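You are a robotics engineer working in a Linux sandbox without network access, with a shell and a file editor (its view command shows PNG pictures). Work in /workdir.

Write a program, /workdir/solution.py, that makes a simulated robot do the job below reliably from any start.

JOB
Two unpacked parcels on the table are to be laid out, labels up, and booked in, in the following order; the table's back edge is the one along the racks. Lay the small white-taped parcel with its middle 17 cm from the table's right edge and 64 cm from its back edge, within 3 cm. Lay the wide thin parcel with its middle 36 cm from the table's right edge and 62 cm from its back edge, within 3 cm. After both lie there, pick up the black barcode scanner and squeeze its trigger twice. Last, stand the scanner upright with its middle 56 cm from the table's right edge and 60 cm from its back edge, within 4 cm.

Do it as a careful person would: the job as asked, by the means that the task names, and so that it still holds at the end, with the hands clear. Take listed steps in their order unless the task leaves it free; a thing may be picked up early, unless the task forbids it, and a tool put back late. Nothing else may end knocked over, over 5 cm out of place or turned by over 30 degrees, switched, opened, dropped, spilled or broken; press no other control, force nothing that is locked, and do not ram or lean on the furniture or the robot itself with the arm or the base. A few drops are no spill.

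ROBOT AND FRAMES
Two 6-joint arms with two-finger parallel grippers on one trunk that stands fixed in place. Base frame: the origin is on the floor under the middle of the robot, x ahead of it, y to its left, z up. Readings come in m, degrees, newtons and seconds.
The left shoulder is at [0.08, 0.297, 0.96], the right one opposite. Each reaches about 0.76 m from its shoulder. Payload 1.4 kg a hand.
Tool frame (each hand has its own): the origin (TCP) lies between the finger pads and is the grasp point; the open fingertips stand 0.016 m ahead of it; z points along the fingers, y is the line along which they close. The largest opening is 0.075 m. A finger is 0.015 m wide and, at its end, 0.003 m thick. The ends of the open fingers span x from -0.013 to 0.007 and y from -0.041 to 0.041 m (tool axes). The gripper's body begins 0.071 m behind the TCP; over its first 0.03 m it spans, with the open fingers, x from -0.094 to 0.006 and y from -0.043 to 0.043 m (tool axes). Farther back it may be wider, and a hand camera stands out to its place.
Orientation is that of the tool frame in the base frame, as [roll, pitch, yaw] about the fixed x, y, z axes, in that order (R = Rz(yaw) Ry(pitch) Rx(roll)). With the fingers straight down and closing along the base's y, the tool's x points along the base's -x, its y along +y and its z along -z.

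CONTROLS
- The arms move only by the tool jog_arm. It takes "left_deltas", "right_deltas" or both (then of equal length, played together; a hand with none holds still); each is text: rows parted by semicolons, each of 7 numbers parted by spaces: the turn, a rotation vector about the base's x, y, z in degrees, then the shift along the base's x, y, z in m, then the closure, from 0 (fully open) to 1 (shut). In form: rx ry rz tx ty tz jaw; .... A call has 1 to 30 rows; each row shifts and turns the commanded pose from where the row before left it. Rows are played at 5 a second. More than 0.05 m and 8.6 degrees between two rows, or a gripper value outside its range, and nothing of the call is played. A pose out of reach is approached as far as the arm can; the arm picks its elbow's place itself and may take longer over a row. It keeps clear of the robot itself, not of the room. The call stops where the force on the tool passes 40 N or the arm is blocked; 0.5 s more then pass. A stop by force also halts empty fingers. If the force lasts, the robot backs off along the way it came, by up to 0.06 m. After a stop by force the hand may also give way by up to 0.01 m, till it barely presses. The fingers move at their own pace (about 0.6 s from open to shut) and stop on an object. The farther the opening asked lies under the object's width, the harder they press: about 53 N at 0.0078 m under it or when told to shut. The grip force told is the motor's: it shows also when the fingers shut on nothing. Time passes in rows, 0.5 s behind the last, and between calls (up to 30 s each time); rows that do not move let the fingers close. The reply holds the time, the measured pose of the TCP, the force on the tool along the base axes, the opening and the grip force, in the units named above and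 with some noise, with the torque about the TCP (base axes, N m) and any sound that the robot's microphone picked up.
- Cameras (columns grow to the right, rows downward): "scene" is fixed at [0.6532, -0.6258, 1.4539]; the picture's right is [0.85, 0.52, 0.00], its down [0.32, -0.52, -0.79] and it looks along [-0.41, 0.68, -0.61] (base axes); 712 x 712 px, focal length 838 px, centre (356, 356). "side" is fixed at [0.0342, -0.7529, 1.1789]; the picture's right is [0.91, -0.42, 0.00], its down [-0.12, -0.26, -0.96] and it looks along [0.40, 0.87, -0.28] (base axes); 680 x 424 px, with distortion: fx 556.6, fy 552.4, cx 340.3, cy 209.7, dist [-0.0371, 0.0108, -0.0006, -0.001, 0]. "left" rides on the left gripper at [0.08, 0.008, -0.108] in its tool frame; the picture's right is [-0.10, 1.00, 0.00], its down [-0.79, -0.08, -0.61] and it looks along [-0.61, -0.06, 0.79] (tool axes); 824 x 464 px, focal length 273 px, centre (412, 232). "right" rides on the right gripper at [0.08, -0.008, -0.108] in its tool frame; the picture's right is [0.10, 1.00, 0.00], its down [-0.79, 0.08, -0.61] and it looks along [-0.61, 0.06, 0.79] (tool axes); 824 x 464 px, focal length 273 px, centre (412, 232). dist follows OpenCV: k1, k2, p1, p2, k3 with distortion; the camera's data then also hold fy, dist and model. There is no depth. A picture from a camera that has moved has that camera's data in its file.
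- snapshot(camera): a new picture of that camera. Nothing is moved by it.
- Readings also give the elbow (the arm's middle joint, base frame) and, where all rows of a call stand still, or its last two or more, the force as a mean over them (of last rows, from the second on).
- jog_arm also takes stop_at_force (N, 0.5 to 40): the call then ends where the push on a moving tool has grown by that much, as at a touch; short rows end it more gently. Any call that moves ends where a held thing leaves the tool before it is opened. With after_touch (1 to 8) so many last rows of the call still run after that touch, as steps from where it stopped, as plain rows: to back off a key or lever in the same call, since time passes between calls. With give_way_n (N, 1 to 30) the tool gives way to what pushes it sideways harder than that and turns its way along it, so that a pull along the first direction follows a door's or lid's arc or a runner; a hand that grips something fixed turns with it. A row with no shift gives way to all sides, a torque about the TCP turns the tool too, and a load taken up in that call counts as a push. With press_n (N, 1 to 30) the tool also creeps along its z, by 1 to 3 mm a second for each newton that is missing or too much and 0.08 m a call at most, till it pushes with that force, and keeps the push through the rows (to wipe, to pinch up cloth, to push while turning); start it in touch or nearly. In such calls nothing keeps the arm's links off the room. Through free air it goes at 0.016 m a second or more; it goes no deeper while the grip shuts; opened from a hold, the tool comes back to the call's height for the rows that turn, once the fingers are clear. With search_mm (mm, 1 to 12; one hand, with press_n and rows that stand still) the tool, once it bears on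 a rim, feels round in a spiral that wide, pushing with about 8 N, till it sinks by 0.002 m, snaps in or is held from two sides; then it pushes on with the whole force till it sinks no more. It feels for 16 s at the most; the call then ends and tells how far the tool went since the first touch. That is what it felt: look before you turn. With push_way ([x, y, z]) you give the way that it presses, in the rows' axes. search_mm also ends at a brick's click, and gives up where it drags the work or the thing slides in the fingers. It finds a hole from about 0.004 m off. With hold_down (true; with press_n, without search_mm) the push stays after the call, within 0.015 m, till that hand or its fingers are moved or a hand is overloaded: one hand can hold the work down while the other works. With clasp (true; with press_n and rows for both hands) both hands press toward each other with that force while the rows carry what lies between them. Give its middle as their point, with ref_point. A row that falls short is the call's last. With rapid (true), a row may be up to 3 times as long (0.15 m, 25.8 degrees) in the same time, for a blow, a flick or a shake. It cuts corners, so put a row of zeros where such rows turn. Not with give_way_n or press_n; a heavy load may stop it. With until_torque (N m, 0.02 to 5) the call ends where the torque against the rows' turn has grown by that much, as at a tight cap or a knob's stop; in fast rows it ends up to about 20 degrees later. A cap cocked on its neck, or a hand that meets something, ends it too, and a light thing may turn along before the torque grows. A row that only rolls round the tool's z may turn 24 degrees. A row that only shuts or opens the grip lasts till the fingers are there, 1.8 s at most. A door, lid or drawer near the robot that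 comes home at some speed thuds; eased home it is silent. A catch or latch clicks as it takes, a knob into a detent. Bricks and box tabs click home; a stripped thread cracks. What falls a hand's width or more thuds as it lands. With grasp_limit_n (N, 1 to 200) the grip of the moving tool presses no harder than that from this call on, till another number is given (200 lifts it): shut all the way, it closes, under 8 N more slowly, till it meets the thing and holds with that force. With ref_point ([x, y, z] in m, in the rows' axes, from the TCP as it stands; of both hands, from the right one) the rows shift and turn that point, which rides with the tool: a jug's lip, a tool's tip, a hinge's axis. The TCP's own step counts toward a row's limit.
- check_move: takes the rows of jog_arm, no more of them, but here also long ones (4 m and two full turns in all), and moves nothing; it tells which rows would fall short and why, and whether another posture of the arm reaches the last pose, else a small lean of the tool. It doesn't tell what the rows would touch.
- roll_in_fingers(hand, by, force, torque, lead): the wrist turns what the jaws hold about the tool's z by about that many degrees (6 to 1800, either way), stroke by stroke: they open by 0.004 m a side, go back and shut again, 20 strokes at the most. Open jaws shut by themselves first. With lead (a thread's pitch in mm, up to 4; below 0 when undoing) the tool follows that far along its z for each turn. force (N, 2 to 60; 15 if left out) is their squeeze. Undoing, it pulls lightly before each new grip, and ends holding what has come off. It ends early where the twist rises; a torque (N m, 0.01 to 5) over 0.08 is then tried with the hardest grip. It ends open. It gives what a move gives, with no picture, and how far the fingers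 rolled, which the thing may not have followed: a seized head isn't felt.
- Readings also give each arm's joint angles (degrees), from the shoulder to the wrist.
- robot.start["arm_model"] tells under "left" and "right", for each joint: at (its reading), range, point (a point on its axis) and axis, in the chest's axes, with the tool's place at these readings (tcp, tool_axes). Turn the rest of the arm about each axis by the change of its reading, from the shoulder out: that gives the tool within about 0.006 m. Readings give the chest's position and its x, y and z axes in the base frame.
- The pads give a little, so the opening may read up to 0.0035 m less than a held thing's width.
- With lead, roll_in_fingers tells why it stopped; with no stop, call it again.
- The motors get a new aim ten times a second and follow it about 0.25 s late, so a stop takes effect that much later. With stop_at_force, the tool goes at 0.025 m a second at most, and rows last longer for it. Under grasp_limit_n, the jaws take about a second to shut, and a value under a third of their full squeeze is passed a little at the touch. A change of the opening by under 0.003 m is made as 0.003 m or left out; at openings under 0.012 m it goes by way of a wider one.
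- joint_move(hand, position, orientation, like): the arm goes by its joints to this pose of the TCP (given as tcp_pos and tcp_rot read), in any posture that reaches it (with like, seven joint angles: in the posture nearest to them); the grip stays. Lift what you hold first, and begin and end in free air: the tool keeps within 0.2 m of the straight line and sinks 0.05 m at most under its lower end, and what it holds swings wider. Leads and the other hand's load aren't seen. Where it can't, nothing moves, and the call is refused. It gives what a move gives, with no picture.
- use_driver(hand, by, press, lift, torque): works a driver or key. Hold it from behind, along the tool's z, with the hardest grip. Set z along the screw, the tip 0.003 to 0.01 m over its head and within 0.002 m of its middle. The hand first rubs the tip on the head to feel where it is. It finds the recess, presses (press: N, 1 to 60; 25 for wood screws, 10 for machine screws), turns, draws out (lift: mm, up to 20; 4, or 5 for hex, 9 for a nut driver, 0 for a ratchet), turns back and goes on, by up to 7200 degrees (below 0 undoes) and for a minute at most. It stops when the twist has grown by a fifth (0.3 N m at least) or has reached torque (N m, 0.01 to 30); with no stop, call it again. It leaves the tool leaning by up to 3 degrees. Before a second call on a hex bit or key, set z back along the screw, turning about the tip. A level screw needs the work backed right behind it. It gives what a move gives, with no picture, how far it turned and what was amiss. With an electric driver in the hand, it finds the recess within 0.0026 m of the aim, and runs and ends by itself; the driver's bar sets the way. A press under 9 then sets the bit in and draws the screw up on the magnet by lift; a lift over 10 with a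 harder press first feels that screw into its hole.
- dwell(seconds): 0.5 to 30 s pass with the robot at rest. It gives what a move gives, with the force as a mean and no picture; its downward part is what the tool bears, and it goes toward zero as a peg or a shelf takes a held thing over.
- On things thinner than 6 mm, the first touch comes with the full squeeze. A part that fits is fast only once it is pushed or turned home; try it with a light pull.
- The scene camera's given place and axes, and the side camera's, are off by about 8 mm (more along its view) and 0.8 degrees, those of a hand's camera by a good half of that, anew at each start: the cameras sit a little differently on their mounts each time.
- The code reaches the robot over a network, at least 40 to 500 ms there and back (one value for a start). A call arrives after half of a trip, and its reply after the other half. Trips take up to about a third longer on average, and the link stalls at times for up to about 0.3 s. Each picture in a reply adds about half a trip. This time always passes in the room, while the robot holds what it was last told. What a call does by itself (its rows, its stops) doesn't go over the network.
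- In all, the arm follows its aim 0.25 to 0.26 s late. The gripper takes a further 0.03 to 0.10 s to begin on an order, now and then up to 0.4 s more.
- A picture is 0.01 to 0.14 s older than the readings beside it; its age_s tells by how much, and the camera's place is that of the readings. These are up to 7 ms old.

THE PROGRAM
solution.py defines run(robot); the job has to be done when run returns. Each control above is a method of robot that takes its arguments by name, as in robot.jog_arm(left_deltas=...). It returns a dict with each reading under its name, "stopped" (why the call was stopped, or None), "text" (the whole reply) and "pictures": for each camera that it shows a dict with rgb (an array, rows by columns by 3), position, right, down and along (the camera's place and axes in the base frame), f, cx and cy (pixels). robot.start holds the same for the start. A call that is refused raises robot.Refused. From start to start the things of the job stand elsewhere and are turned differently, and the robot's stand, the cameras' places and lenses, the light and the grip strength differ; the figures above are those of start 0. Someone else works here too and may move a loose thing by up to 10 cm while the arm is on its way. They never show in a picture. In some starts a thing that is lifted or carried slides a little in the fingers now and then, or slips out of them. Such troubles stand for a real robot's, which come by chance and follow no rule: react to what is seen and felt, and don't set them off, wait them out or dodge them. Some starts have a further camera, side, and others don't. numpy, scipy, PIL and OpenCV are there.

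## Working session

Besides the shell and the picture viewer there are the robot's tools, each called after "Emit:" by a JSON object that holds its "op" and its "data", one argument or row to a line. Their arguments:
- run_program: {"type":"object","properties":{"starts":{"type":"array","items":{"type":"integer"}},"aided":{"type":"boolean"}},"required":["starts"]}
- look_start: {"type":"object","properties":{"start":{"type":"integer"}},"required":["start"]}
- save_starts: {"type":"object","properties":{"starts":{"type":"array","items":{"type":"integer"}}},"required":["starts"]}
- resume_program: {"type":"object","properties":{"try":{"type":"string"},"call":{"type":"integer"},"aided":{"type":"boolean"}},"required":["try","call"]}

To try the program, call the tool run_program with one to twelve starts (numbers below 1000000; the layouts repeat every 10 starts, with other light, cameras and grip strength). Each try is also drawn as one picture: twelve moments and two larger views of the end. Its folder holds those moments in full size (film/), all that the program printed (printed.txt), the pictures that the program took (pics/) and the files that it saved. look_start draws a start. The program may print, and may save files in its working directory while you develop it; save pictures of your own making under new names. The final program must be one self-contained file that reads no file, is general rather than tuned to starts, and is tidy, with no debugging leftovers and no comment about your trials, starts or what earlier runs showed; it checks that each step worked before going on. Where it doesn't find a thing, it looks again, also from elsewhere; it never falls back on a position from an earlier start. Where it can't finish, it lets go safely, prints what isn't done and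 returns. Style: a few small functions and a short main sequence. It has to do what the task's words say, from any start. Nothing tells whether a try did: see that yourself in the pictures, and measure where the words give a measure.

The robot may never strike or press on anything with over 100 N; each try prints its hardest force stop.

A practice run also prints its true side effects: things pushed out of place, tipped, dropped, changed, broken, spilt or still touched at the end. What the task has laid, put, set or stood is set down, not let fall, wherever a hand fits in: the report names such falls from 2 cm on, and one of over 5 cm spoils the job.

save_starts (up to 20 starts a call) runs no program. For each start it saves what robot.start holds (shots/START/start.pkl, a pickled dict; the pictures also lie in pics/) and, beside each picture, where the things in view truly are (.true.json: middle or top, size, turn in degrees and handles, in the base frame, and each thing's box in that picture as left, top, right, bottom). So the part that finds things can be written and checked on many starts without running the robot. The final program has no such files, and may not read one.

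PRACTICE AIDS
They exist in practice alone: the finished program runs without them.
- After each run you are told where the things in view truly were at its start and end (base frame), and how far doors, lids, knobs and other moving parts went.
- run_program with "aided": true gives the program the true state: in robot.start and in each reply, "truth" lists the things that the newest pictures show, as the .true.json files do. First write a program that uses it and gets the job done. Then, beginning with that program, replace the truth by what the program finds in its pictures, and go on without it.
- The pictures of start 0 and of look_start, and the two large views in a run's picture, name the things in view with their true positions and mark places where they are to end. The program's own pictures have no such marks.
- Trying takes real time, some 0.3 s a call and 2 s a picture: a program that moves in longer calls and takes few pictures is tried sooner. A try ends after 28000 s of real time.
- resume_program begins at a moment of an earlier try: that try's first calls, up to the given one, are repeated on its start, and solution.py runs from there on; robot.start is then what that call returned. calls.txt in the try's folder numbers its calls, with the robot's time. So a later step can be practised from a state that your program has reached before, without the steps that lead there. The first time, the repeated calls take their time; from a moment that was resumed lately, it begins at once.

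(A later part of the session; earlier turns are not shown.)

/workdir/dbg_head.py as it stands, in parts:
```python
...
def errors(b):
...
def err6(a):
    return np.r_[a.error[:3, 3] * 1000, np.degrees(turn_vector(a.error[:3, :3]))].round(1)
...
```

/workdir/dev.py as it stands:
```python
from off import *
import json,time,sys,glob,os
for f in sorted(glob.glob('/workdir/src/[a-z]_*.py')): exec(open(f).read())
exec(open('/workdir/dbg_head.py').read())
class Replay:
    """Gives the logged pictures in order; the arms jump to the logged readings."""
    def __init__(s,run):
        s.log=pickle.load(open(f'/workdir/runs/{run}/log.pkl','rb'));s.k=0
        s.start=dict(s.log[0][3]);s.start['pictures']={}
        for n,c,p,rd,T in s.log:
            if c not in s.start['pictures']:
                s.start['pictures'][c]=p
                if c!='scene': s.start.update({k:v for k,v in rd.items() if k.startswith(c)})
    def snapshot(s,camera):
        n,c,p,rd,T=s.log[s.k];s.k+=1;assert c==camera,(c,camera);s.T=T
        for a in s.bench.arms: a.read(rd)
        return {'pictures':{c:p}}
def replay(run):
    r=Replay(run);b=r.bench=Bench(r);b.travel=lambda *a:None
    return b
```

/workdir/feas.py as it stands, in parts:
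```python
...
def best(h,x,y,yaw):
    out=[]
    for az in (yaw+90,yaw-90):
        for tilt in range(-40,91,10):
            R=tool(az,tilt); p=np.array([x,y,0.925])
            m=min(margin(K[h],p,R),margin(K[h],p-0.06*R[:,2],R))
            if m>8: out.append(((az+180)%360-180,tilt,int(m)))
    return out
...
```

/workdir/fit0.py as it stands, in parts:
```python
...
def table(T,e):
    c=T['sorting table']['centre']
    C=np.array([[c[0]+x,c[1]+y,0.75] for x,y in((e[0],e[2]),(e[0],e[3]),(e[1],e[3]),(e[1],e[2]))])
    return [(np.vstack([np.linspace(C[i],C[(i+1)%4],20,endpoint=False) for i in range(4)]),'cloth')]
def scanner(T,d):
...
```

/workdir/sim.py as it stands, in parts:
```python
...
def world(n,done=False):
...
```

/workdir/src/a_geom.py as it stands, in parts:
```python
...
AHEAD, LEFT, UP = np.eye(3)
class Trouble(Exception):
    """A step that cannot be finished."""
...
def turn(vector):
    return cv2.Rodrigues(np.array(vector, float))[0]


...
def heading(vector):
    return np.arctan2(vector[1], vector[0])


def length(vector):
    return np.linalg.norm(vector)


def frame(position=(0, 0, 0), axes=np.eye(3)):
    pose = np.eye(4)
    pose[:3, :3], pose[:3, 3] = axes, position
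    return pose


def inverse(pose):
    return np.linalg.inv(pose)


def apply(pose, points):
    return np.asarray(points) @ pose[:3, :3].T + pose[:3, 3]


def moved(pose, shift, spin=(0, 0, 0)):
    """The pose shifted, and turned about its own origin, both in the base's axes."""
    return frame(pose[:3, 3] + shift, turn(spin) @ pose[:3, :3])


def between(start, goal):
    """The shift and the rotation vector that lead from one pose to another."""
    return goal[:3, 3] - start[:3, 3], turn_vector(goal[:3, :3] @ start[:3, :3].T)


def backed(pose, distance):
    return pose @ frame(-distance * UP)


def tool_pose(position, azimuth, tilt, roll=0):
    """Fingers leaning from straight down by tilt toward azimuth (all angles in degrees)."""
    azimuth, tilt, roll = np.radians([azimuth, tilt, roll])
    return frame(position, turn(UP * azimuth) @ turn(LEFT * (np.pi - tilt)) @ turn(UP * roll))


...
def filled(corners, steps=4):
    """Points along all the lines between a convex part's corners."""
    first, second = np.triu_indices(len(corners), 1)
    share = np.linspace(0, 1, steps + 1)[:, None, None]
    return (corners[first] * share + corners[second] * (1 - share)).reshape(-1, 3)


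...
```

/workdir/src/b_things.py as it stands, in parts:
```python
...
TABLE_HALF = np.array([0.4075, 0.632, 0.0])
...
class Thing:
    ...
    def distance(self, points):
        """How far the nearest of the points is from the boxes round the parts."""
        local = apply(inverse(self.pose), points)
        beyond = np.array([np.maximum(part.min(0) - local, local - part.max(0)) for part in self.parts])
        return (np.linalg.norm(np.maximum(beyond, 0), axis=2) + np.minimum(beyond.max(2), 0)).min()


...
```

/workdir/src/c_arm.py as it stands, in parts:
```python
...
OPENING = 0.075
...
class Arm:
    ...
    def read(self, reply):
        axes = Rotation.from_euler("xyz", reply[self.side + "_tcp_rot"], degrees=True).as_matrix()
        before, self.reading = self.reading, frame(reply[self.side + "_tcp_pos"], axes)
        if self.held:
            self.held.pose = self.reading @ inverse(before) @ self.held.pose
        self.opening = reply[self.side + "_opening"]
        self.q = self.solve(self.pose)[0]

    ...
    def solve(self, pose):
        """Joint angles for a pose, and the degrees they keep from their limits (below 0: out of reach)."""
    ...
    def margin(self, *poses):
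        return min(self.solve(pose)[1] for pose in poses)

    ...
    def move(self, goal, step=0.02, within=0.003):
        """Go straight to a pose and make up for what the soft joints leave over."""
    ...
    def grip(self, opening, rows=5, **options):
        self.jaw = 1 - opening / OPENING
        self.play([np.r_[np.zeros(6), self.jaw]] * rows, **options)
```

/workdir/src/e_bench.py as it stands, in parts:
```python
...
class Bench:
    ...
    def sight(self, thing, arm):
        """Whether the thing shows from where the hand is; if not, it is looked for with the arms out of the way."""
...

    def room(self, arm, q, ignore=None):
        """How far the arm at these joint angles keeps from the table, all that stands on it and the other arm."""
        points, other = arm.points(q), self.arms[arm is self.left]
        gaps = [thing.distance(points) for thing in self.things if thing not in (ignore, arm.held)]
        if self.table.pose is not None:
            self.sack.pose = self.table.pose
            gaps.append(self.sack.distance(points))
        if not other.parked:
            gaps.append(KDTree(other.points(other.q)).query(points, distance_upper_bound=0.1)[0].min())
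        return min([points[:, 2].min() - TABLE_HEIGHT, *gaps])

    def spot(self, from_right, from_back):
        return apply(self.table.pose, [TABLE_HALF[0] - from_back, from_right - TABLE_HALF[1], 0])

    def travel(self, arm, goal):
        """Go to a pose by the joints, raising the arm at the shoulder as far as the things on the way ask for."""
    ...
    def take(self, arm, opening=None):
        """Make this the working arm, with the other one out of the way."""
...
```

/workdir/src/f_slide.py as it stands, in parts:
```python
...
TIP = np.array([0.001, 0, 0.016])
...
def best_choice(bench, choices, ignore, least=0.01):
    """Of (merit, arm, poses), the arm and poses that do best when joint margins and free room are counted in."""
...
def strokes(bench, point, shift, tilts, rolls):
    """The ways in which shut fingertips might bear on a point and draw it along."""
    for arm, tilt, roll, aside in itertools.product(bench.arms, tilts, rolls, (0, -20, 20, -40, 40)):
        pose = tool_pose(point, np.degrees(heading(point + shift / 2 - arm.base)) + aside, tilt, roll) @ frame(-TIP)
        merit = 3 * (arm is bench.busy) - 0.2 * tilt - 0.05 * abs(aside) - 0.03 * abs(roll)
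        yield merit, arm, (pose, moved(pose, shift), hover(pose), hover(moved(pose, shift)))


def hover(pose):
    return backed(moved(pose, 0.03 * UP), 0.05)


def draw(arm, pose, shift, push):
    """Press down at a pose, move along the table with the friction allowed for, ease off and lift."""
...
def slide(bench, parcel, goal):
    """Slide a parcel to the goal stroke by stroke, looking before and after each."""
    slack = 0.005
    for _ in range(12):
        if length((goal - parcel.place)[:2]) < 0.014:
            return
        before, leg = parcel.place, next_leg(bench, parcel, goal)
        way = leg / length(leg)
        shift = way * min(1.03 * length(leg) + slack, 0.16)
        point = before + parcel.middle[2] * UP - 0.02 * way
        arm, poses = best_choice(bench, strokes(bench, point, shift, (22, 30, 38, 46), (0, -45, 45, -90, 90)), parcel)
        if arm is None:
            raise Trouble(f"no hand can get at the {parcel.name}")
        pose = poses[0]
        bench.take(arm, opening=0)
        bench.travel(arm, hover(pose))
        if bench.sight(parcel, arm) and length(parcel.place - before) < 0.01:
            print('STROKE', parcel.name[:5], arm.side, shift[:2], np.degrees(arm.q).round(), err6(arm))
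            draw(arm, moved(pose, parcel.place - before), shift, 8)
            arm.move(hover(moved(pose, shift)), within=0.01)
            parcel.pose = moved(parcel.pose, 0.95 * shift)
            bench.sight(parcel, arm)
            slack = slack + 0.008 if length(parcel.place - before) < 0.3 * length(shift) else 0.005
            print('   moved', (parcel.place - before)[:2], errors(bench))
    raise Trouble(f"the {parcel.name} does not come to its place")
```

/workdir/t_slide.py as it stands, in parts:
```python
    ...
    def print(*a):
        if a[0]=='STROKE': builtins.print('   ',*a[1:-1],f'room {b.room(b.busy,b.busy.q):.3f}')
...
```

View /workdir/start0/pics/000_scene.png

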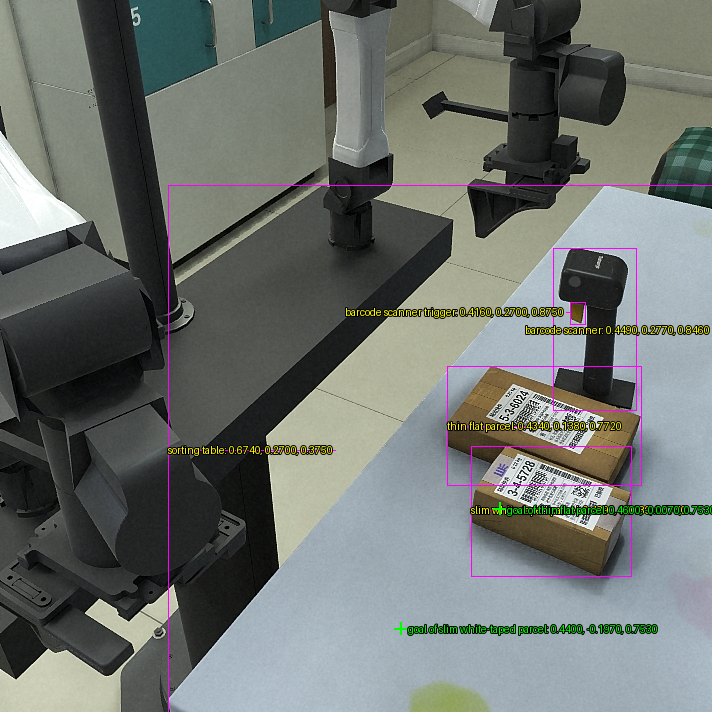

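```bash
cd /workdir && cat x4.py && ls runs runs/015 runs/015/* | head -80 && cat off.py
```

```text
def run(robot):
    robot=Spy(robot);b=Bench(robot)
    for arm in b.arms:
        arm.move(moved(arm.pose,UP*(1.02-arm.pose[2,3])),within=0.01);b.park(arm);b.calibrate(arm)
    b.survey()
    R=b.right;old=R.play
    def play(rows,**k):
        r=old(rows,**k);robot.snapshot(camera='scene');o=robot.T[NAMES['small']]
        print('!',len(rows),robot.last['time'],R.pose[:3,3],o['centre'],o['yaw'],o['tilt'],robot.last['right_contact_force']);return r
    R.play=play
    slide(b,b.small,b.spot(.17,.64))
runs:
002_start0
003_start0
003_start13
004_start3
005_start3
006_start3
007_start3
008_start3
009_start3
010_start3
011_start0
011_start1
011_start11
011_start13
011_start2
011_start3
011_start4
011_start5
011_start6
011_start7
011_start8
011_start9
012_start0
012_start1
012_start4
013_start1
014_start0
014_start2
014_start4
014_start5
014_start7
014_start9
015_start5
import pickle,numpy as np
np.set_printoptions(precision=4,suppress=True,linewidth=200)
class Fake:
    def __init__(s,n): s.start=pickle.load(open(f'/workdir/shots/{n}/start.pkl','rb'))ls: cannot access 'runs/015': No such file or directory
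ls: cannot access 'runs/015/*': No such file or directory
```

```bash
cd /workdir && python3 - <<'E'
import re
p='src/e_bench.py';s=open(p).read()
s=s.replace('''    def room(self, arm, q, ignore=None):''','''    def room(self, arm, q, ignore=()):''')
s=s.replace('''if thing not in (ignore, arm.held)]''','''if thing not in (*ignore, arm.held)]''')
s=s.replace('''        if not other.parked:
            gaps''','''        if not other.parked and other not in ignore:
            gaps''')
open(p,'w').write(s)
p='src/f_slide.py';s=open(p).read()
s=s.replace('''(0, -45, 45, -90, 90)), parcel)''','''(0, -45, 45, -90, 90)), [parcel, *bench.arms])''')
open(p,'w').write(s)
E
cat > t_g.py <<'E'
from sim import *
def head_grasp(t): return tool_pose([0.02,0,0.17],180*(t<0),abs(t))
for n in range(10):
    b=world(n,True);L,R=b.arms;g=b.spot(.56,.6);S=b.scanner.pose;out=[]
    for t in (-54,-46,-38,-30,-22,-14,14,22,30,38,46,54):
        G=S@head_grasp(t)
        m=L.margin(G,backed(G,.07),moved(G,.02*UP))
        pl=max(L.margin(P,backed(P,.07),moved(P,.03*UP)) for a in range(0,360,10) for P in [frame(g,turn(UP*np.radians(a)))@head_grasp(t)])
        if m>-10: out.append(f'{t}:{m:.0f}/{pl:.0f}/r{min(b.room(L,L.solve(p)[0],[b.scanner]) for p in (G,backed(G,.07)))*1000:.0f}')
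    print(n,g[:2],' '.join(out))
E
python3 t_g.py
```

```text
0 [0.4815 0.198 ] -54:34/47/r147 -46:43/57/r150 -38:52/57/r149 -30:43/44/r136 -22:32/32/r124 -14:21/18/r110
1 [0.5315 0.148 ] -54:12/56/r147 -46:14/60/r148 -38:14/46/r147 -30:13/32/r143 -22:10/19/r139 -14:7/5/r135 14:-5/-11/r140
2 [0.5815 0.148 ] -54:44/56/r83 -46:31/43/r69 -38:18/29/r56 -30:4/16/r44
3 [0.5815 0.148 ] 
4 [0.4815 0.148 ] 14:12/7/r35 22:27/22/r46 30:41/35/r58 38:55/48/r70 46:58/61/r83 54:46/52/r97
5 [0.5815 0.098 ] 
6 [0.4815 0.148 ] 14:-4/7/r44 22:-2/22/r49 30:-1/35/r54 38:-1/48/r58 46:-4/61/r63 54:-8/52/r68
7 [0.5315 0.148 ] 14:8/-11/r70 22:24/5/r87 30:38/18/r98 38:52/32/r111 46:60/46/r124 54:48/59/r138
8 [0.5315 0.098 ] 14:21/-15/r152 22:29/-11/r153 30:37/12/r153 38:45/26/r153 46:43/39/r151 54:36/53/r147
9 [0.4815 0.148 ] -30:-7/44/r72 -22:-4/31/r76 -14:-2/17/r82 14:-1/7/r81 22:-2/22/r87 30:-5/35/r95 38:-9/48/r99
```

```bash
cd /workdir && cat > t_g2.py <<'E'
from sim import *
def head_grasp(t): return tool_pose([0.02,0,0.17],180*(t<0),abs(t))
b=world(3,True);L,R=b.arms
print('rel facing   ',' '.join(f'{r:7.2f}' for r in np.arange(.28,.6,.04)))
for f in range(0,181,15):
    out=[]
    for r in np.arange(.28,.6,.04):
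        S=frame([.06+r,.3,.75],turn(UP*np.radians(f)))
        m,t=max((L.margin(S@head_grasp(t),backed(S@head_grasp(t),.07),moved(S@head_grasp(t),.02*UP)),t) for t in (-54,-46,-38,-30,30,38,46,54))
        out.append(f'{m:3.0f}@{t:3d}')
    print(f'{f:12d} ',' '.join(out))
E
python3 t_g2.py
```

```text
rel facing       0.28    0.32    0.36    0.40    0.44    0.48    0.52    0.56
           0   41@ 30  45@ 38  53@ 38  57@ 38  59@ 46  55@ 54  52@ 54  37@ 54
          15   40@ 30  46@ 38  54@ 38  55@ 38  60@ 46  58@ 54  50@ 54  35@ 54
          30   40@ 38  47@ 38  49@ 38  57@ 46  57@ 46  53@ 54  44@ 54  29@ 54
          45   38@ 46  44@ 46  46@ 46  46@ 46  47@ 46  40@ 54  34@ 54  20@ 54
          60   24@ 46  29@ 54  31@ 54  32@ 54  32@ 54  31@ 54  19@ 54   5@ 54
          75   14@ 30  14@ 30  13@ 38  11@ 38   7@ 46   0@ 54 -12@ 38 -19@ 54
          90    6@ 30   5@ 30   3@ 30  -2@ 30 -10@ 30 -21@ 30 -23@ 30 -37@ 30
         105    9@-30  10@-30   9@-30   7@-30   2@-30  -8@-38 -14@-30 -22@-54
         120   17@-30  20@-38  23@-46  25@-54  27@-54  26@-54  18@-54   6@-54
         135   28@-46  35@-46  40@-46  43@-46  45@-46  44@-46  39@-54  27@-54
         150   36@-38  42@-38  45@-38  51@-46  55@-46  56@-46  50@-54  41@-54
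         165   36@-30  40@-30  46@-38  54@-38  55@-38  61@-46  58@-54  49@-54
         180   37@-30  41@-30  45@-38  53@-38  57@-38  59@-46  55@-54  52@-54
```

```bash
cd /workdir && cat > t_g3.py <<'E'
from sim import *
for n in (3,5,6,9):
    b=world(n,True);L,R=b.arms;S=b.scanner.pose
    heel=apply(S,[-0.046,0,0.003]);way=S[:3,1]*np.sign(S[:3,1]@(L.base-heel));shift=0.09*way
    res=[]
    for tilt,roll,aside in itertools.product((22,30,38,46,54,62,70),(0,-30,30,-60,60,-90,90),range(-60,61,20)):
        pose=tool_pose(heel,np.degrees(heading(heel+shift/2-L.base))+aside,tilt,roll)@frame(-TIP)
        m=L.margin(pose,moved(pose,shift),hover(pose),hover(moved(pose,shift)))
        if m>3:
            r=min(b.room(L,L.solve(moved(p,0.02*UP))[0]) for p in (pose,hover(pose)))
            res.append((round(r*1000),round(m),tilt,roll,aside,np.degrees(L.solve(pose)[0]).round().astype(int).tolist()))
    print(n,heel,way)
    for r in sorted(res,reverse=True)[:10]: print('   ',r)
E
python3 t_g3.py
```

```text
3 [0.5566 0.176  0.753 ] [-0.9994 -0.0349  0.    ]
    (3, 49, 30, 90, 20, [-23, 48, 5, 10, 13, 66])
    (3, 33, 30, 90, 40, [-25, 55, -10, 24, 22, 45])
    (3, 24, 22, 90, 40, [-23, 58, -20, 36, 16, 45])
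    (2, 31, 54, 0, 60, [-27, 53, -2, 15, 50, -60])
    (1, 37, 22, 90, 20, [-22, 51, -6, 25, 10, 65])
    (-1, 8, 54, -30, 60, [-26, 50, 6, 9, 50, -90])
    (-2, 45, 38, 90, 20, [-25, 47, 14, -5, 17, 66])
    (-2, 41, 38, 90, 40, [-27, 53, -2, 13, 29, 45])
    (-2, 32, 38, 90, 0, [-20, 43, 23, -14, 3, 86])
    (-3, 38, 54, -30, 40, [-23, 44, 23, -21, 36, -62])
5 [0.5252 0.2746 0.753 ] [-0.9877 -0.1564  0.    ]
    (4, 51, 22, 90, 20, [-12, 43, 10, 17, 10, 64])
    (4, 31, 54, 0, 60, [-18, 46, 13, 10, 51, -63])
    (3, 43, 30, 90, 20, [-13, 41, 19, 3, 14, 64])
    (2, 51, 30, 90, 40, [-15, 47, 6, 17, 23, 43])
    (2, 41, 22, 90, 40, [-13, 49, -1, 28, 16, 43])
    (-1, 28, 54, -30, 40, [-13, 39, 35, -27, 37, -63])
    (-2, 51, 38, 90, 40, [-18, 46, 13, 6, 30, 43])
    (-2, 35, 38, 90, 20, [-15, 40, 27, -11, 18, 65])
    (-2, 24, 38, 90, 0, [-10, 37, 35, -20, 3, 86])
    (-3, 33, 30, 90, 0, [-10, 37, 27, -4, 3, 85])
6 [0.4723 0.4332 0.753 ] [-0.9397 -0.342  -0.    ]
    (10, 31, 54, 0, -60, [34, 42, 20, 9, -52, 67])
    (3, 42, 22, -90, -20, [28, 38, 19, 13, -11, -62])
    (3, 34, 30, -90, -20, [29, 37, 28, 0, -15, -62])
    (3, 26, 30, -90, 0, [25, 33, 36, -8, -4, -83])
    (2, 25, 54, 0, -40, [31, 36, 37, -23, -40, 38])
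    (1, 35, 22, -90, 0, [25, 35, 27, 7, -3, -83])
    (-1, 20, 54, 30, -40, [29, 35, 43, -29, -39, 66])
    (-2, 26, 38, -90, -20, [31, 37, 35, -14, -20, -62])
    (-2, 16, 38, -90, 0, [26, 33, 44, -25, -5, -83])
    (-2, 10, 38, -90, 20, [19, 32, 46, -25, 12, -105])
9 [0.4338 0.4807 0.753 ] [-0.9511 -0.309  -0.    ]
    (7, 38, 22, -90, -20, [36, 35, 25, 10, -11, -63])
    (6, 27, 54, 0, -60, [42, 39, 26, 6, -52, 66])
    (3, 31, 30, -90, -20, [38, 34, 33, -3, -15, -63])
    (2, 23, 30, -90, 0, [33, 30, 41, -11, -3, -84])
    (0, 47, 22, -90, -40, [37, 40, 15, 20, -17, -42])
    (0, 42, 30, -90, -40, [40, 39, 21, 10, -24, -41])
    (-1, 18, 54, 30, -40, [37, 33, 48, -33, -39, 65])
    (-2, 38, 38, -90, -40, [42, 39, 27, 0, -31, -41])
    (-2, 24, 38, -90, -20, [40, 34, 40, -18, -19, -63])
    (-2, 13, 38, -90, 0, [34, 31, 48, -28, -4, -84])
```

```bash
cd /workdir && cat > t_g3.py <<'E'
from sim import *
for n in (3,5,6,9):
    b=world(n,True);L,R=b.arms;S=b.scanner.pose
    heel=apply(S,[-0.046,0,0.003]);way=S[:3,1]*np.sign(S[:3,1]@(L.base-heel));shift=0.09*way
    res=[]
    for tilt,roll,aside in itertools.product((14,22,30,38,46,54,62,70),(0,-30,30,-60,60,-90,90),range(-60,61,20)):
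        pose=tool_pose(heel,np.degrees(heading(heel+shift/2-L.base))+aside,tilt,roll)@frame(-TIP)
        m=L.margin(pose,moved(pose,shift),hover(pose),hover(moved(pose,shift)))
        if m>3:
            r=min(b.room(L,L.solve(moved(p,0.02*UP))[0]) for p in (pose,hover(pose)))
            parts=L.parts(L.solve(moved(pose,.02*UP))[0],0)
            res.append((round(r*1000),round(m),tilt,roll,aside,np.degrees(L.solve(pose)[0]).round().astype(int).tolist(),[round(1000*b.scanner.distance(filled(p,7))) for p in parts],[round(1000*(p[:,2].min()-.77)) for p in parts]))
    print(n,heel,way,L.opening)
    for r in sorted(res,reverse=True)[:6]: print('   ',r)
E
python3 t_g3.py
```

```text
3 [0.5566 0.176  0.753 ] [-0.9994 -0.0349  0.    ] 0.0749
    (3, 49, 30, 90, 20, [-23, 48, 5, 10, 13, 66], [286, 65, 49, 10, 32, 17, 11, 11], [126, 161, 117, 42, 71, 96, 1, 3])
    (3, 33, 30, 90, 40, [-25, 55, -10, 24, 22, 45], [251, 66, 61, 9, 38, 34, 12, 11], [128, 162, 120, 42, 71, 96, 1, 3])
    (3, 24, 22, 90, 40, [-23, 58, -20, 36, 16, 45], [231, 48, 46, 4, 33, 19, 12, 8], [129, 174, 133, 52, 80, 106, 2, 3])
    (2, 31, 54, 0, 60, [-27, 53, -2, 15, 50, -60], [264, 81, 76, 2, 31, 112, 12, -3], [127, 148, 104, 40, 71, -10, -2, -2])
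    (2, 12, 14, 90, 40, [-21, 63, -32, 49, 10, 45], [202, 44, 33, 2, 28, 4, 12, 4], [131, 183, 143, 61, 89, 113, 2, 3])
    (1, 37, 22, 90, 20, [-22, 51, -6, 25, 10, 65], [266, 50, 39, 9, 31, 1, 11, 11], [127, 174, 131, 52, 80, 106, 2, 3])
5 [0.5252 0.2746 0.753 ] [-0.9877 -0.1564  0.    ] 0.0749
    (4, 51, 22, 90, 20, [-12, 43, 10, 17, 10, 64], [277, 55, 41, 8, 32, 4, 11, 10], [126, 176, 131, 52, 80, 106, 2, 3])
    (4, 31, 54, 0, 60, [-18, 46, 13, 10, 51, -63], [269, 83, 78, 4, 34, 113, 12, -2], [126, 152, 105, 40, 71, -10, -2, -2])
    (3, 43, 30, 90, 20, [-13, 41, 19, 3, 14, 64], [287, 66, 51, 10, 34, 21, 11, 11], [126, 165, 117, 42, 71, 96, 2, 3])
    (2, 51, 30, 90, 40, [-15, 47, 6, 17, 23, 43], [263, 68, 63, 9, 39, 37, 12, 11], [126, 165, 120, 42, 71, 96, 2, 3])
    (2, 41, 22, 90, 40, [-13, 49, -1, 28, 16, 43], [252, 51, 47, 4, 33, 22, 12, 7], [127, 176, 133, 52, 80, 106, 2, 3])
    (1, 30, 14, 90, 40, [-11, 52, -10, 38, 10, 44], [234, 41, 34, 1, 27, 7, 12, 3], [127, 184, 143, 61, 89, 113, 2, 3])
6 [0.4723 0.4332 0.753 ] [-0.9397 -0.342  -0.    ] 0.0752
    (10, 31, 54, 0, -60, [34, 42, 20, 9, -52, 67], [266, 93, 85, 10, 40, 117, 3, 11], [126, 156, 106, 40, 71, -10, -2, -2])
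    (3, 42, 22, -90, -20, [28, 38, 19, 13, -11, -62], [278, 64, 47, 4, 33, 19, 8, 12], [126, 178, 131, 52, 80, 106, 3, 2])
    (3, 34, 30, -90, -20, [29, 37, 28, 0, -15, -62], [285, 75, 58, 9, 38, 34, 11, 12], [126, 167, 118, 42, 71, 96, 3, 2])
    (3, 26, 30, -90, 0, [25, 33, 36, -8, -4, -83], [298, 65, 37, 10, 32, 17, 11, 11], [127, 168, 117, 42, 71, 96, 3, 1])
    (2, 49, 14, -90, -20, [26, 42, 10, 26, -7, -62], [265, 48, 38, 2, 28, 4, 4, 12], [126, 186, 142, 61, 89, 113, 3, 2])
    (2, 25, 54, 0, -40, [31, 36, 37, -23, -40, 38], [288, 82, 69, 2, 31, 112, -3, 12], [126, 150, 100, 40, 71, -10, -2, -2])
9 [0.4338 0.4807 0.753 ] [-0.9511 -0.309  -0.    ] 0.075
    (7, 38, 22, -90, -20, [36, 35, 25, 10, -11, -63], [267, 58, 43, 7, 32, 9, 9, 11], [126, 180, 131, 52, 80, 106, 3, 2])
    (6, 27, 54, 0, -60, [42, 39, 26, 6, -52, 66], [258, 86, 81, 6, 36, 114, -1, 12], [126, 157, 106, 40, 71, -10, -2, -2])
    (3, 31, 30, -90, -20, [38, 34, 33, -3, -15, -63], [272, 68, 53, 9, 35, 25, 11, 11], [127, 169, 118, 42, 71, 96, 3, 1])
    (2, 23, 30, -90, 0, [33, 30, 41, -11, -3, -84], [283, 58, 29, 7, 28, 2, 8, 8], [127, 169, 117, 42, 71, 96, 3, 2])
    (0, 47, 22, -90, -40, [37, 40, 15, 20, -17, -42], [251, 55, 49, 3, 33, 25, 7, 12], [126, 179, 133, 52, 80, 106, 3, 2])
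    (0, 42, 30, -90, -40, [40, 39, 21, 10, -24, -41], [257, 71, 64, 9, 40, 40, 11, 12], [126, 169, 120, 42, 71, 96, 3, 2])
```

```bash
cd /workdir && cat > src/g_scanner.py <<'E'


# ---------------------------------------------------------------- the scanner

HEEL, TRIGGER = np.array([-0.046, 0, 0.003]), np.array([0.013, 0, 0.121])
ON_HEAD, SQUEEZED = (0.058, 0.072), (0.040, 0.056)


def head_grasp(tilt):
    """A hand's pose on the head, in the scanner's frame: from behind, or from in front if the tilt is below 0."""
    return tool_pose([0.02, 0, 0.17], 180 * (tilt < 0), abs(tilt))


def stances(bench, hold, goal):
    """The ways in which the left hand, holding the scanner like this, might stand it on the goal."""
    for yaw in np.radians(range(0, 360, 10)):
        pose = frame(goal, turn(UP * yaw)) @ frame(-bench.scanner.middle * [1, 1, 0]) @ hold
        yield 0.05 * bench.left.margin(pose), bench.left, (pose, moved(pose, 0.03 * UP), backed(pose, 0.08))


def grasps(bench, goal):
    for tilt in (-54, -46, -38, -30, 30, 38, 46, 54):
        pose = bench.scanner.pose @ head_grasp(tilt)
        standing = max(bench.left.margin(*poses) for _, _, poses in stances(bench, head_grasp(tilt), goal))
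        yield min(standing, 15) - 0.1 * abs(abs(tilt) - 38), bench.left, (pose, backed(pose, 0.08), moved(pose, 0.02 * UP))


def swing_round(bench):
    """Draw the scanner's heel sideways toward the left shoulder, which swings it round for the hand."""
    arm, scanner = bench.left, bench.scanner
    bench.take(arm, opening=0)
    before, heel, side = scanner.pose, apply(scanner.pose, HEEL), scanner.pose[:3, 1]
    shift = 0.08 * side * np.sign(side @ (arm.base - heel))
    if apply(inverse(bench.table.pose), heel + shift)[0] + TABLE_HALF[0] < 0.06:
        shift = -shift
    choices = strokes(bench, heel + 0.02 * UP, shift, (30, 38, 46), (-90, -70, 70, 90))
    _, poses = best_choice(bench, (choice for choice in choices if choice[1] is arm), (), least=0.007)
    if poses is None:
        raise Trouble("no hand can get at the scanner")
    hold = inverse(before) @ moved(poses[0], -0.02 * UP)
    bench.travel(arm, backed(moved(poses[0], 0.02 * UP), 0.1))
    if approach(bench, arm, hold, [0.09, 0.045]):
        print('SWING', shift, np.degrees(arm.q).round(), err6(arm), errors(bench))
        draw(arm, scanner.pose @ hold, shift, 5)
        arm.move(backed(arm.pose, 0.09), within=0.01)
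        scanner.pose = moved(scanner.pose, 0.7 * shift)
        bench.sight(scanner, arm)
        print('   swung', np.degrees(between(before, scanner.pose)[1][2]), between(before, scanner.pose)[0], errors(bench))


def approach(bench, arm, hold, distances):
    """Close in along the fingers on a pose given in the scanner's frame, for as long as the scanner stays put."""
    scanner = bench.scanner
    for distance in (*distances, None):
        before = scanner.place
        if not bench.sight(scanner, arm):
            return False
        print('   near', distance, inverse(scanner.pose @ hold)[:3] @ arm.pose[:, 3], errors(bench))
        if length(scanner.place - before) > 0.02 or arm.margin(scanner.pose @ hold) < 0:
            arm.move(backed(arm.pose, 0.03), within=0.01)
            return False
        if distance:
            arm.move(backed(scanner.pose @ hold, distance), 0.012, 0.002)
    return True


def pick_up(bench, goal):
    """Take the scanner by the head with the left hand and lift it off the table."""
    arm, scanner = bench.left, bench.scanner
    for _ in range(8):
        _, poses = best_choice(bench, grasps(bench, goal), [scanner, bench.right])
        if poses is None:
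            swing_round(bench)
            continue
        hold = inverse(scanner.pose) @ poses[0]
        bench.take(arm, OPENING)
        bench.travel(arm, backed(poses[0], 0.09))
        if approach(bench, arm, hold, [0.05]):
            arm.move(scanner.pose @ hold, 0.01, 0.002)
            print('GRASP', np.degrees(arm.q).round(), err6(arm), errors(bench))
            arm.grip(0, rows=8, grasp_limit_n=200)
            print('   opening', arm.opening)
            if ON_HEAD[0] < arm.opening < ON_HEAD[1]:
                arm.held = scanner
                arm.move(moved(arm.pose, 0.015 * UP), 0.008)
                return
            let_go(arm)
    raise Trouble("the scanner cannot be picked up")


def let_go(arm):
    arm.held = None
    arm.grip(OPENING, rows=6)
    arm.move(backed(arm.pose, 0.08), 0.012, 0.01)


def pinches(bench, pose):
    """The ways in which the right hand, upside down, might take trigger and handle between its fingers."""
    for side, tilt in itertools.product((-1, 1), (74, 80, 86)):
        pinch = pose @ tool_pose(TRIGGER + 0.004 * side * LEFT, 90 * side, tilt, 180)
        yield -0.2 * abs(tilt - 80), bench.right, (pinch, backed(pinch, 0.08))


def meetings(bench, hold, goal):
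    """Where the left hand might hold out the scanner, low over the table, and how the right hand would pinch it."""
    facing = np.pi * (hold[0, 2] < 0)
    for x, y, lift, yaw, lean in itertools.product((-0.14, -0.11, -0.08, -0.04), (-0.03, 0.02, 0.07), (0.05, 0.065),
                                                   range(-2, 56, 8), (0, 8, 16)):
        axes = turn(UP * np.radians(yaw)) @ turn(-AHEAD * np.radians(lean)) @ turn(UP * facing)
        pose = frame(goal + [x, y, lift + TRIGGER[2]], axes) @ frame(-TRIGGER)
        if bench.left.margin(pose @ hold) > 6:
            for merit, arm, poses in pinches(bench, pose):
                yield merit + 20 * x - 60 * lift - 0.1 * lean, arm, poses, pose
E
cat > t_g4.py <<'E'
from sim import *
for n in (0,2,3,5,7,8):
  b=world(n,True);L,R=b.arms;g=b.spot(.56,.6);b.scanner.pose=None
  for t in (30,38,54,-30,-38,-54):
    t0=time.time();res=[]
    for merit,arm,poses,pose in meetings(b,head_grasp(t),g):
        m=R.margin(*poses)
        if m>3: res.append((merit+min(m,10),m,poses,pose))
    res.sort(key=lambda r:-r[0]);best=(-99,)
    for merit,m,poses,pose in res:
        if merit>best[0]:
            room=min(b.room(R,R.solve(p)[0],b.arms) for p in poses);merit-=600*max(.035-room,0)
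            if merit>best[0]: best=(merit,m,room,poses,pose)
    if len(best)<2: print(n,t,'none');continue
    merit,m,room,poses,pose=best
    print(n,t,f'{time.time()-t0:.1f}s m{m:.0f} room {room:.3f}',apply(pose,TRIGGER)-g-TRIGGER*UP,'lean',np.degrees(np.arccos(pose[2,2])).round(),'yaw',np.degrees(heading(pose[:3,0])).round(),np.degrees(R.solve(poses[0])[0]).round(),np.degrees(L.solve(pose@head_grasp(t))[0]).round())
E
python3 t_g4.py
```

```text
0 30 0.9s m7 room 0.061 [-0.11 -0.03  0.05] lean 16.0 yaw 30.0 [ 40.  59. -28.  41.  62. 111.] [-22.  -9.  29.  39.  14. -52.]
0 38 0.6s m7 room 0.061 [-0.11 -0.03  0.05] lean 16.0 yaw 30.0 [ 40.  59. -28.  41.  62. 111.] [-26. -12.  34.  33.  23. -54.]
0 54 0.7s m7 room 0.061 [-0.11 -0.03  0.05] lean 16.0 yaw 30.0 [ 40.  59. -28.  41.  62. 111.] [-35. -15.  44.  21.  42. -57.]
0 -30 0.9s m7 room 0.061 [-0.11 -0.03  0.05] lean 16.0 yaw -150.0 [ 40.  59. -28.  41.  62. 111.] [-24. -11.  31.  40.  15. -54.]
0 -38 1.0s m7 room 0.061 [-0.11 -0.03  0.05] lean 16.0 yaw -150.0 [ 40.  59. -28.  41.  62. 111.] [-29. -14.  35.  35.  24. -57.]
0 -54 0.9s m7 room 0.061 [-0.11 -0.03  0.05] lean 16.0 yaw -150.0 [ 40.  59. -28.  41.  62. 111.] [-38. -16.  44.  24.  44. -60.]
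2 30 0.8s m7 room 0.069 [-0.14 -0.03  0.05] lean 8.0 yaw 22.0 [ 31.  61. -31.  41.  65. 111.] [-27.  16.   1.  47.  17. -47.]
2 38 1.0s m7 room 0.069 [-0.14 -0.03  0.05] lean 8.0 yaw 22.0 [ 31.  61. -31.  41.  65. 111.] [-30.  12.   9.  39.  24. -47.]
2 54 0.9s m7 room 0.069 [-0.14 -0.03  0.05] lean 8.0 yaw 22.0 [ 31.  61. -31.  41.  65. 111.] [-35.   6.  23.  20.  40. -46.]
2 -30 0.8s m7 room 0.069 [-0.14 -0.03  0.05] lean 8.0 yaw -158.0 [ 31.  61. -31.  41.  65. 111.] [-28.  14.   4.  47.  18. -48.]
2 -38 1.0s m7 room 0.069 [-0.14 -0.03  0.05] lean 8.0 yaw -158.0 [ 31.  61. -31.  41.  65. 111.] [-31.  10.  11.  39.  25. -49.]
2 -54 0.8s m7 room 0.069 [-0.14 -0.03  0.05] lean 8.0 yaw -158.0 [ 31.  61. -31.  41.  65. 111.] [-37.   5.  24.  22.  41. -48.]
3 30 0.6s m7 room 0.069 [-0.14 -0.03  0.05] lean 8.0 yaw 22.0 [ 31.  61. -31.  41.  65. 111.] [-27.  16.   1.  47.  17. -47.]
3 38 0.6s m7 room 0.069 [-0.14 -0.03  0.05] lean 8.0 yaw 22.0 [ 31.  61. -31.  41.  65. 111.] [-30.  12.   9.  39.  24. -47.]
3 54 0.6s m7 room 0.069 [-0.14 -0.03  0.05] lean 8.0 yaw 22.0 [ 31.  61. -31.  41.  65. 111.] [-35.   6.  23.  20.  40. -46.]
3 -30 0.7s m7 room 0.069 [-0.14 -0.03  0.05] lean 8.0 yaw -158.0 [ 31.  61. -31.  41.  65. 111.] [-28.  14.   4.  47.  18. -48.]
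3 -38 0.9s m7 room 0.069 [-0.14 -0.03  0.05] lean 8.0 yaw -158.0 [ 31.  61. -31.  41.  65. 111.] [-31.  10.  11.  39.  25. -49.]
3 -54 0.7s m7 room 0.069 [-0.14 -0.03  0.05] lean 8.0 yaw -158.0 [ 31.  61. -31.  41.  65. 111.] [-37.   5.  24.  22.  41. -48.]
5 30 0.6s m8 room 0.070 [-0.14 -0.03  0.05] lean 16.0 yaw 22.0 [ 26.  57. -26.  51.  64.  99.] [-31.  15.   4.  40.  15. -53.]
5 38 0.5s m8 room 0.070 [-0.14 -0.03  0.05] lean 16.0 yaw 22.0 [ 26.  57. -26.  51.  64.  99.] [-34.  12.  11.  33.  23. -54.]
5 54 0.6s m8 room 0.070 [-0.14 -0.03  0.05] lean 16.0 yaw 22.0 [ 26.  57. -26.  51.  64.  99.] [-40.   8.  22.  17.  40. -54.]
5 -30 0.5s m8 room 0.070 [-0.14 -0.03  0.05] lean 16.0 yaw -158.0 [ 26.  57. -26.  51.  64.  99.] [-32.  13.   7.  40.  15. -54.]
5 -38 0.6s m8 room 0.070 [-0.14 -0.03  0.05] lean 16.0 yaw -158.0 [ 26.  57. -26.  51.  64.  99.] [-35.  10.  12.  33.  24. -56.]
5 -54 0.6s m8 room 0.070 [-0.14 -0.03  0.05] lean 16.0 yaw -158.0 [ 26.  57. -26.  51.  64.  99.] [-42.   7.  23.  18.  41. -56.]
7 30 0.9s m9 room 0.074 [-0.11 -0.03  0.05] lean 16.0 yaw 22.0 [ 33.  55. -26.  44.  56. 109.] [-25.   6.  15.  37.  12. -48.]
7 38 0.9s m9 room 0.074 [-0.11 -0.03  0.05] lean 16.0 yaw 22.0 [ 33.  55. -26.  44.  56. 109.] [-28.   2.  22.  30.  19. -49.]
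7 54 1.0s m9 room 0.074 [-0.11 -0.03  0.05] lean 16.0 yaw 22.0 [ 33.  55. -26.  44.  56. 109.] [-35.  -2.  34.  13.  36. -50.]
7 -30 1.0s m9 room 0.074 [-0.11 -0.03  0.05] lean 16.0 yaw -158.0 [ 33.  55. -26.  44.  56. 109.] [-27.   4.  17.  37.  13. -49.]
7 -38 0.9s m9 room 0.074 [-0.11 -0.03  0.05] lean 16.0 yaw -158.0 [ 33.  55. -26.  44.  56. 109.] [-30.   0.  24.  30.  21. -51.]
7 -54 1.0s m9 room 0.074 [-0.11 -0.03  0.05] lean 16.0 yaw -158.0 [ 33.  55. -26.  44.  56. 109.] [-37.  -4.  35.  15.  38. -52.]
8 30 0.9s m13 room 0.059 [-0.11 -0.03  0.05] lean 8.0 yaw 22.0 [ 27.  54. -13.  35.  71. 105.] [-35.  18.  -2.  51.  21. -55.]
8 38 0.9s m13 room 0.059 [-0.11 -0.03  0.05] lean 8.0 yaw 22.0 [ 27.  54. -13.  35.  71. 105.] [-38.  15.   4.  43.  28. -55.]
8 54 1.0s m13 room 0.059 [-0.11 -0.03  0.05] lean 8.0 yaw 22.0 [ 27.  54. -13.  35.  71. 105.] [-44.  11.  16.  28.  45. -55.]
8 -30 0.9s m13 room 0.059 [-0.11 -0.03  0.05] lean 8.0 yaw -158.0 [ 27.  54. -13.  35.  71. 105.] [-37.  17.  -0.  51.  21. -56.]
8 -38 0.9s m13 room 0.059 [-0.11 -0.03  0.05] lean 8.0 yaw -158.0 [ 27.  54. -13.  35.  71. 105.] [-40.  13.   6.  44.  29. -57.]
8 -54 0.8s m13 room 0.059 [-0.11 -0.03  0.05] lean 8.0 yaw -158.0 [ 27.  54. -13.  35.  71. 105.] [-46.  10.  17.  30.  46. -57.]
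```

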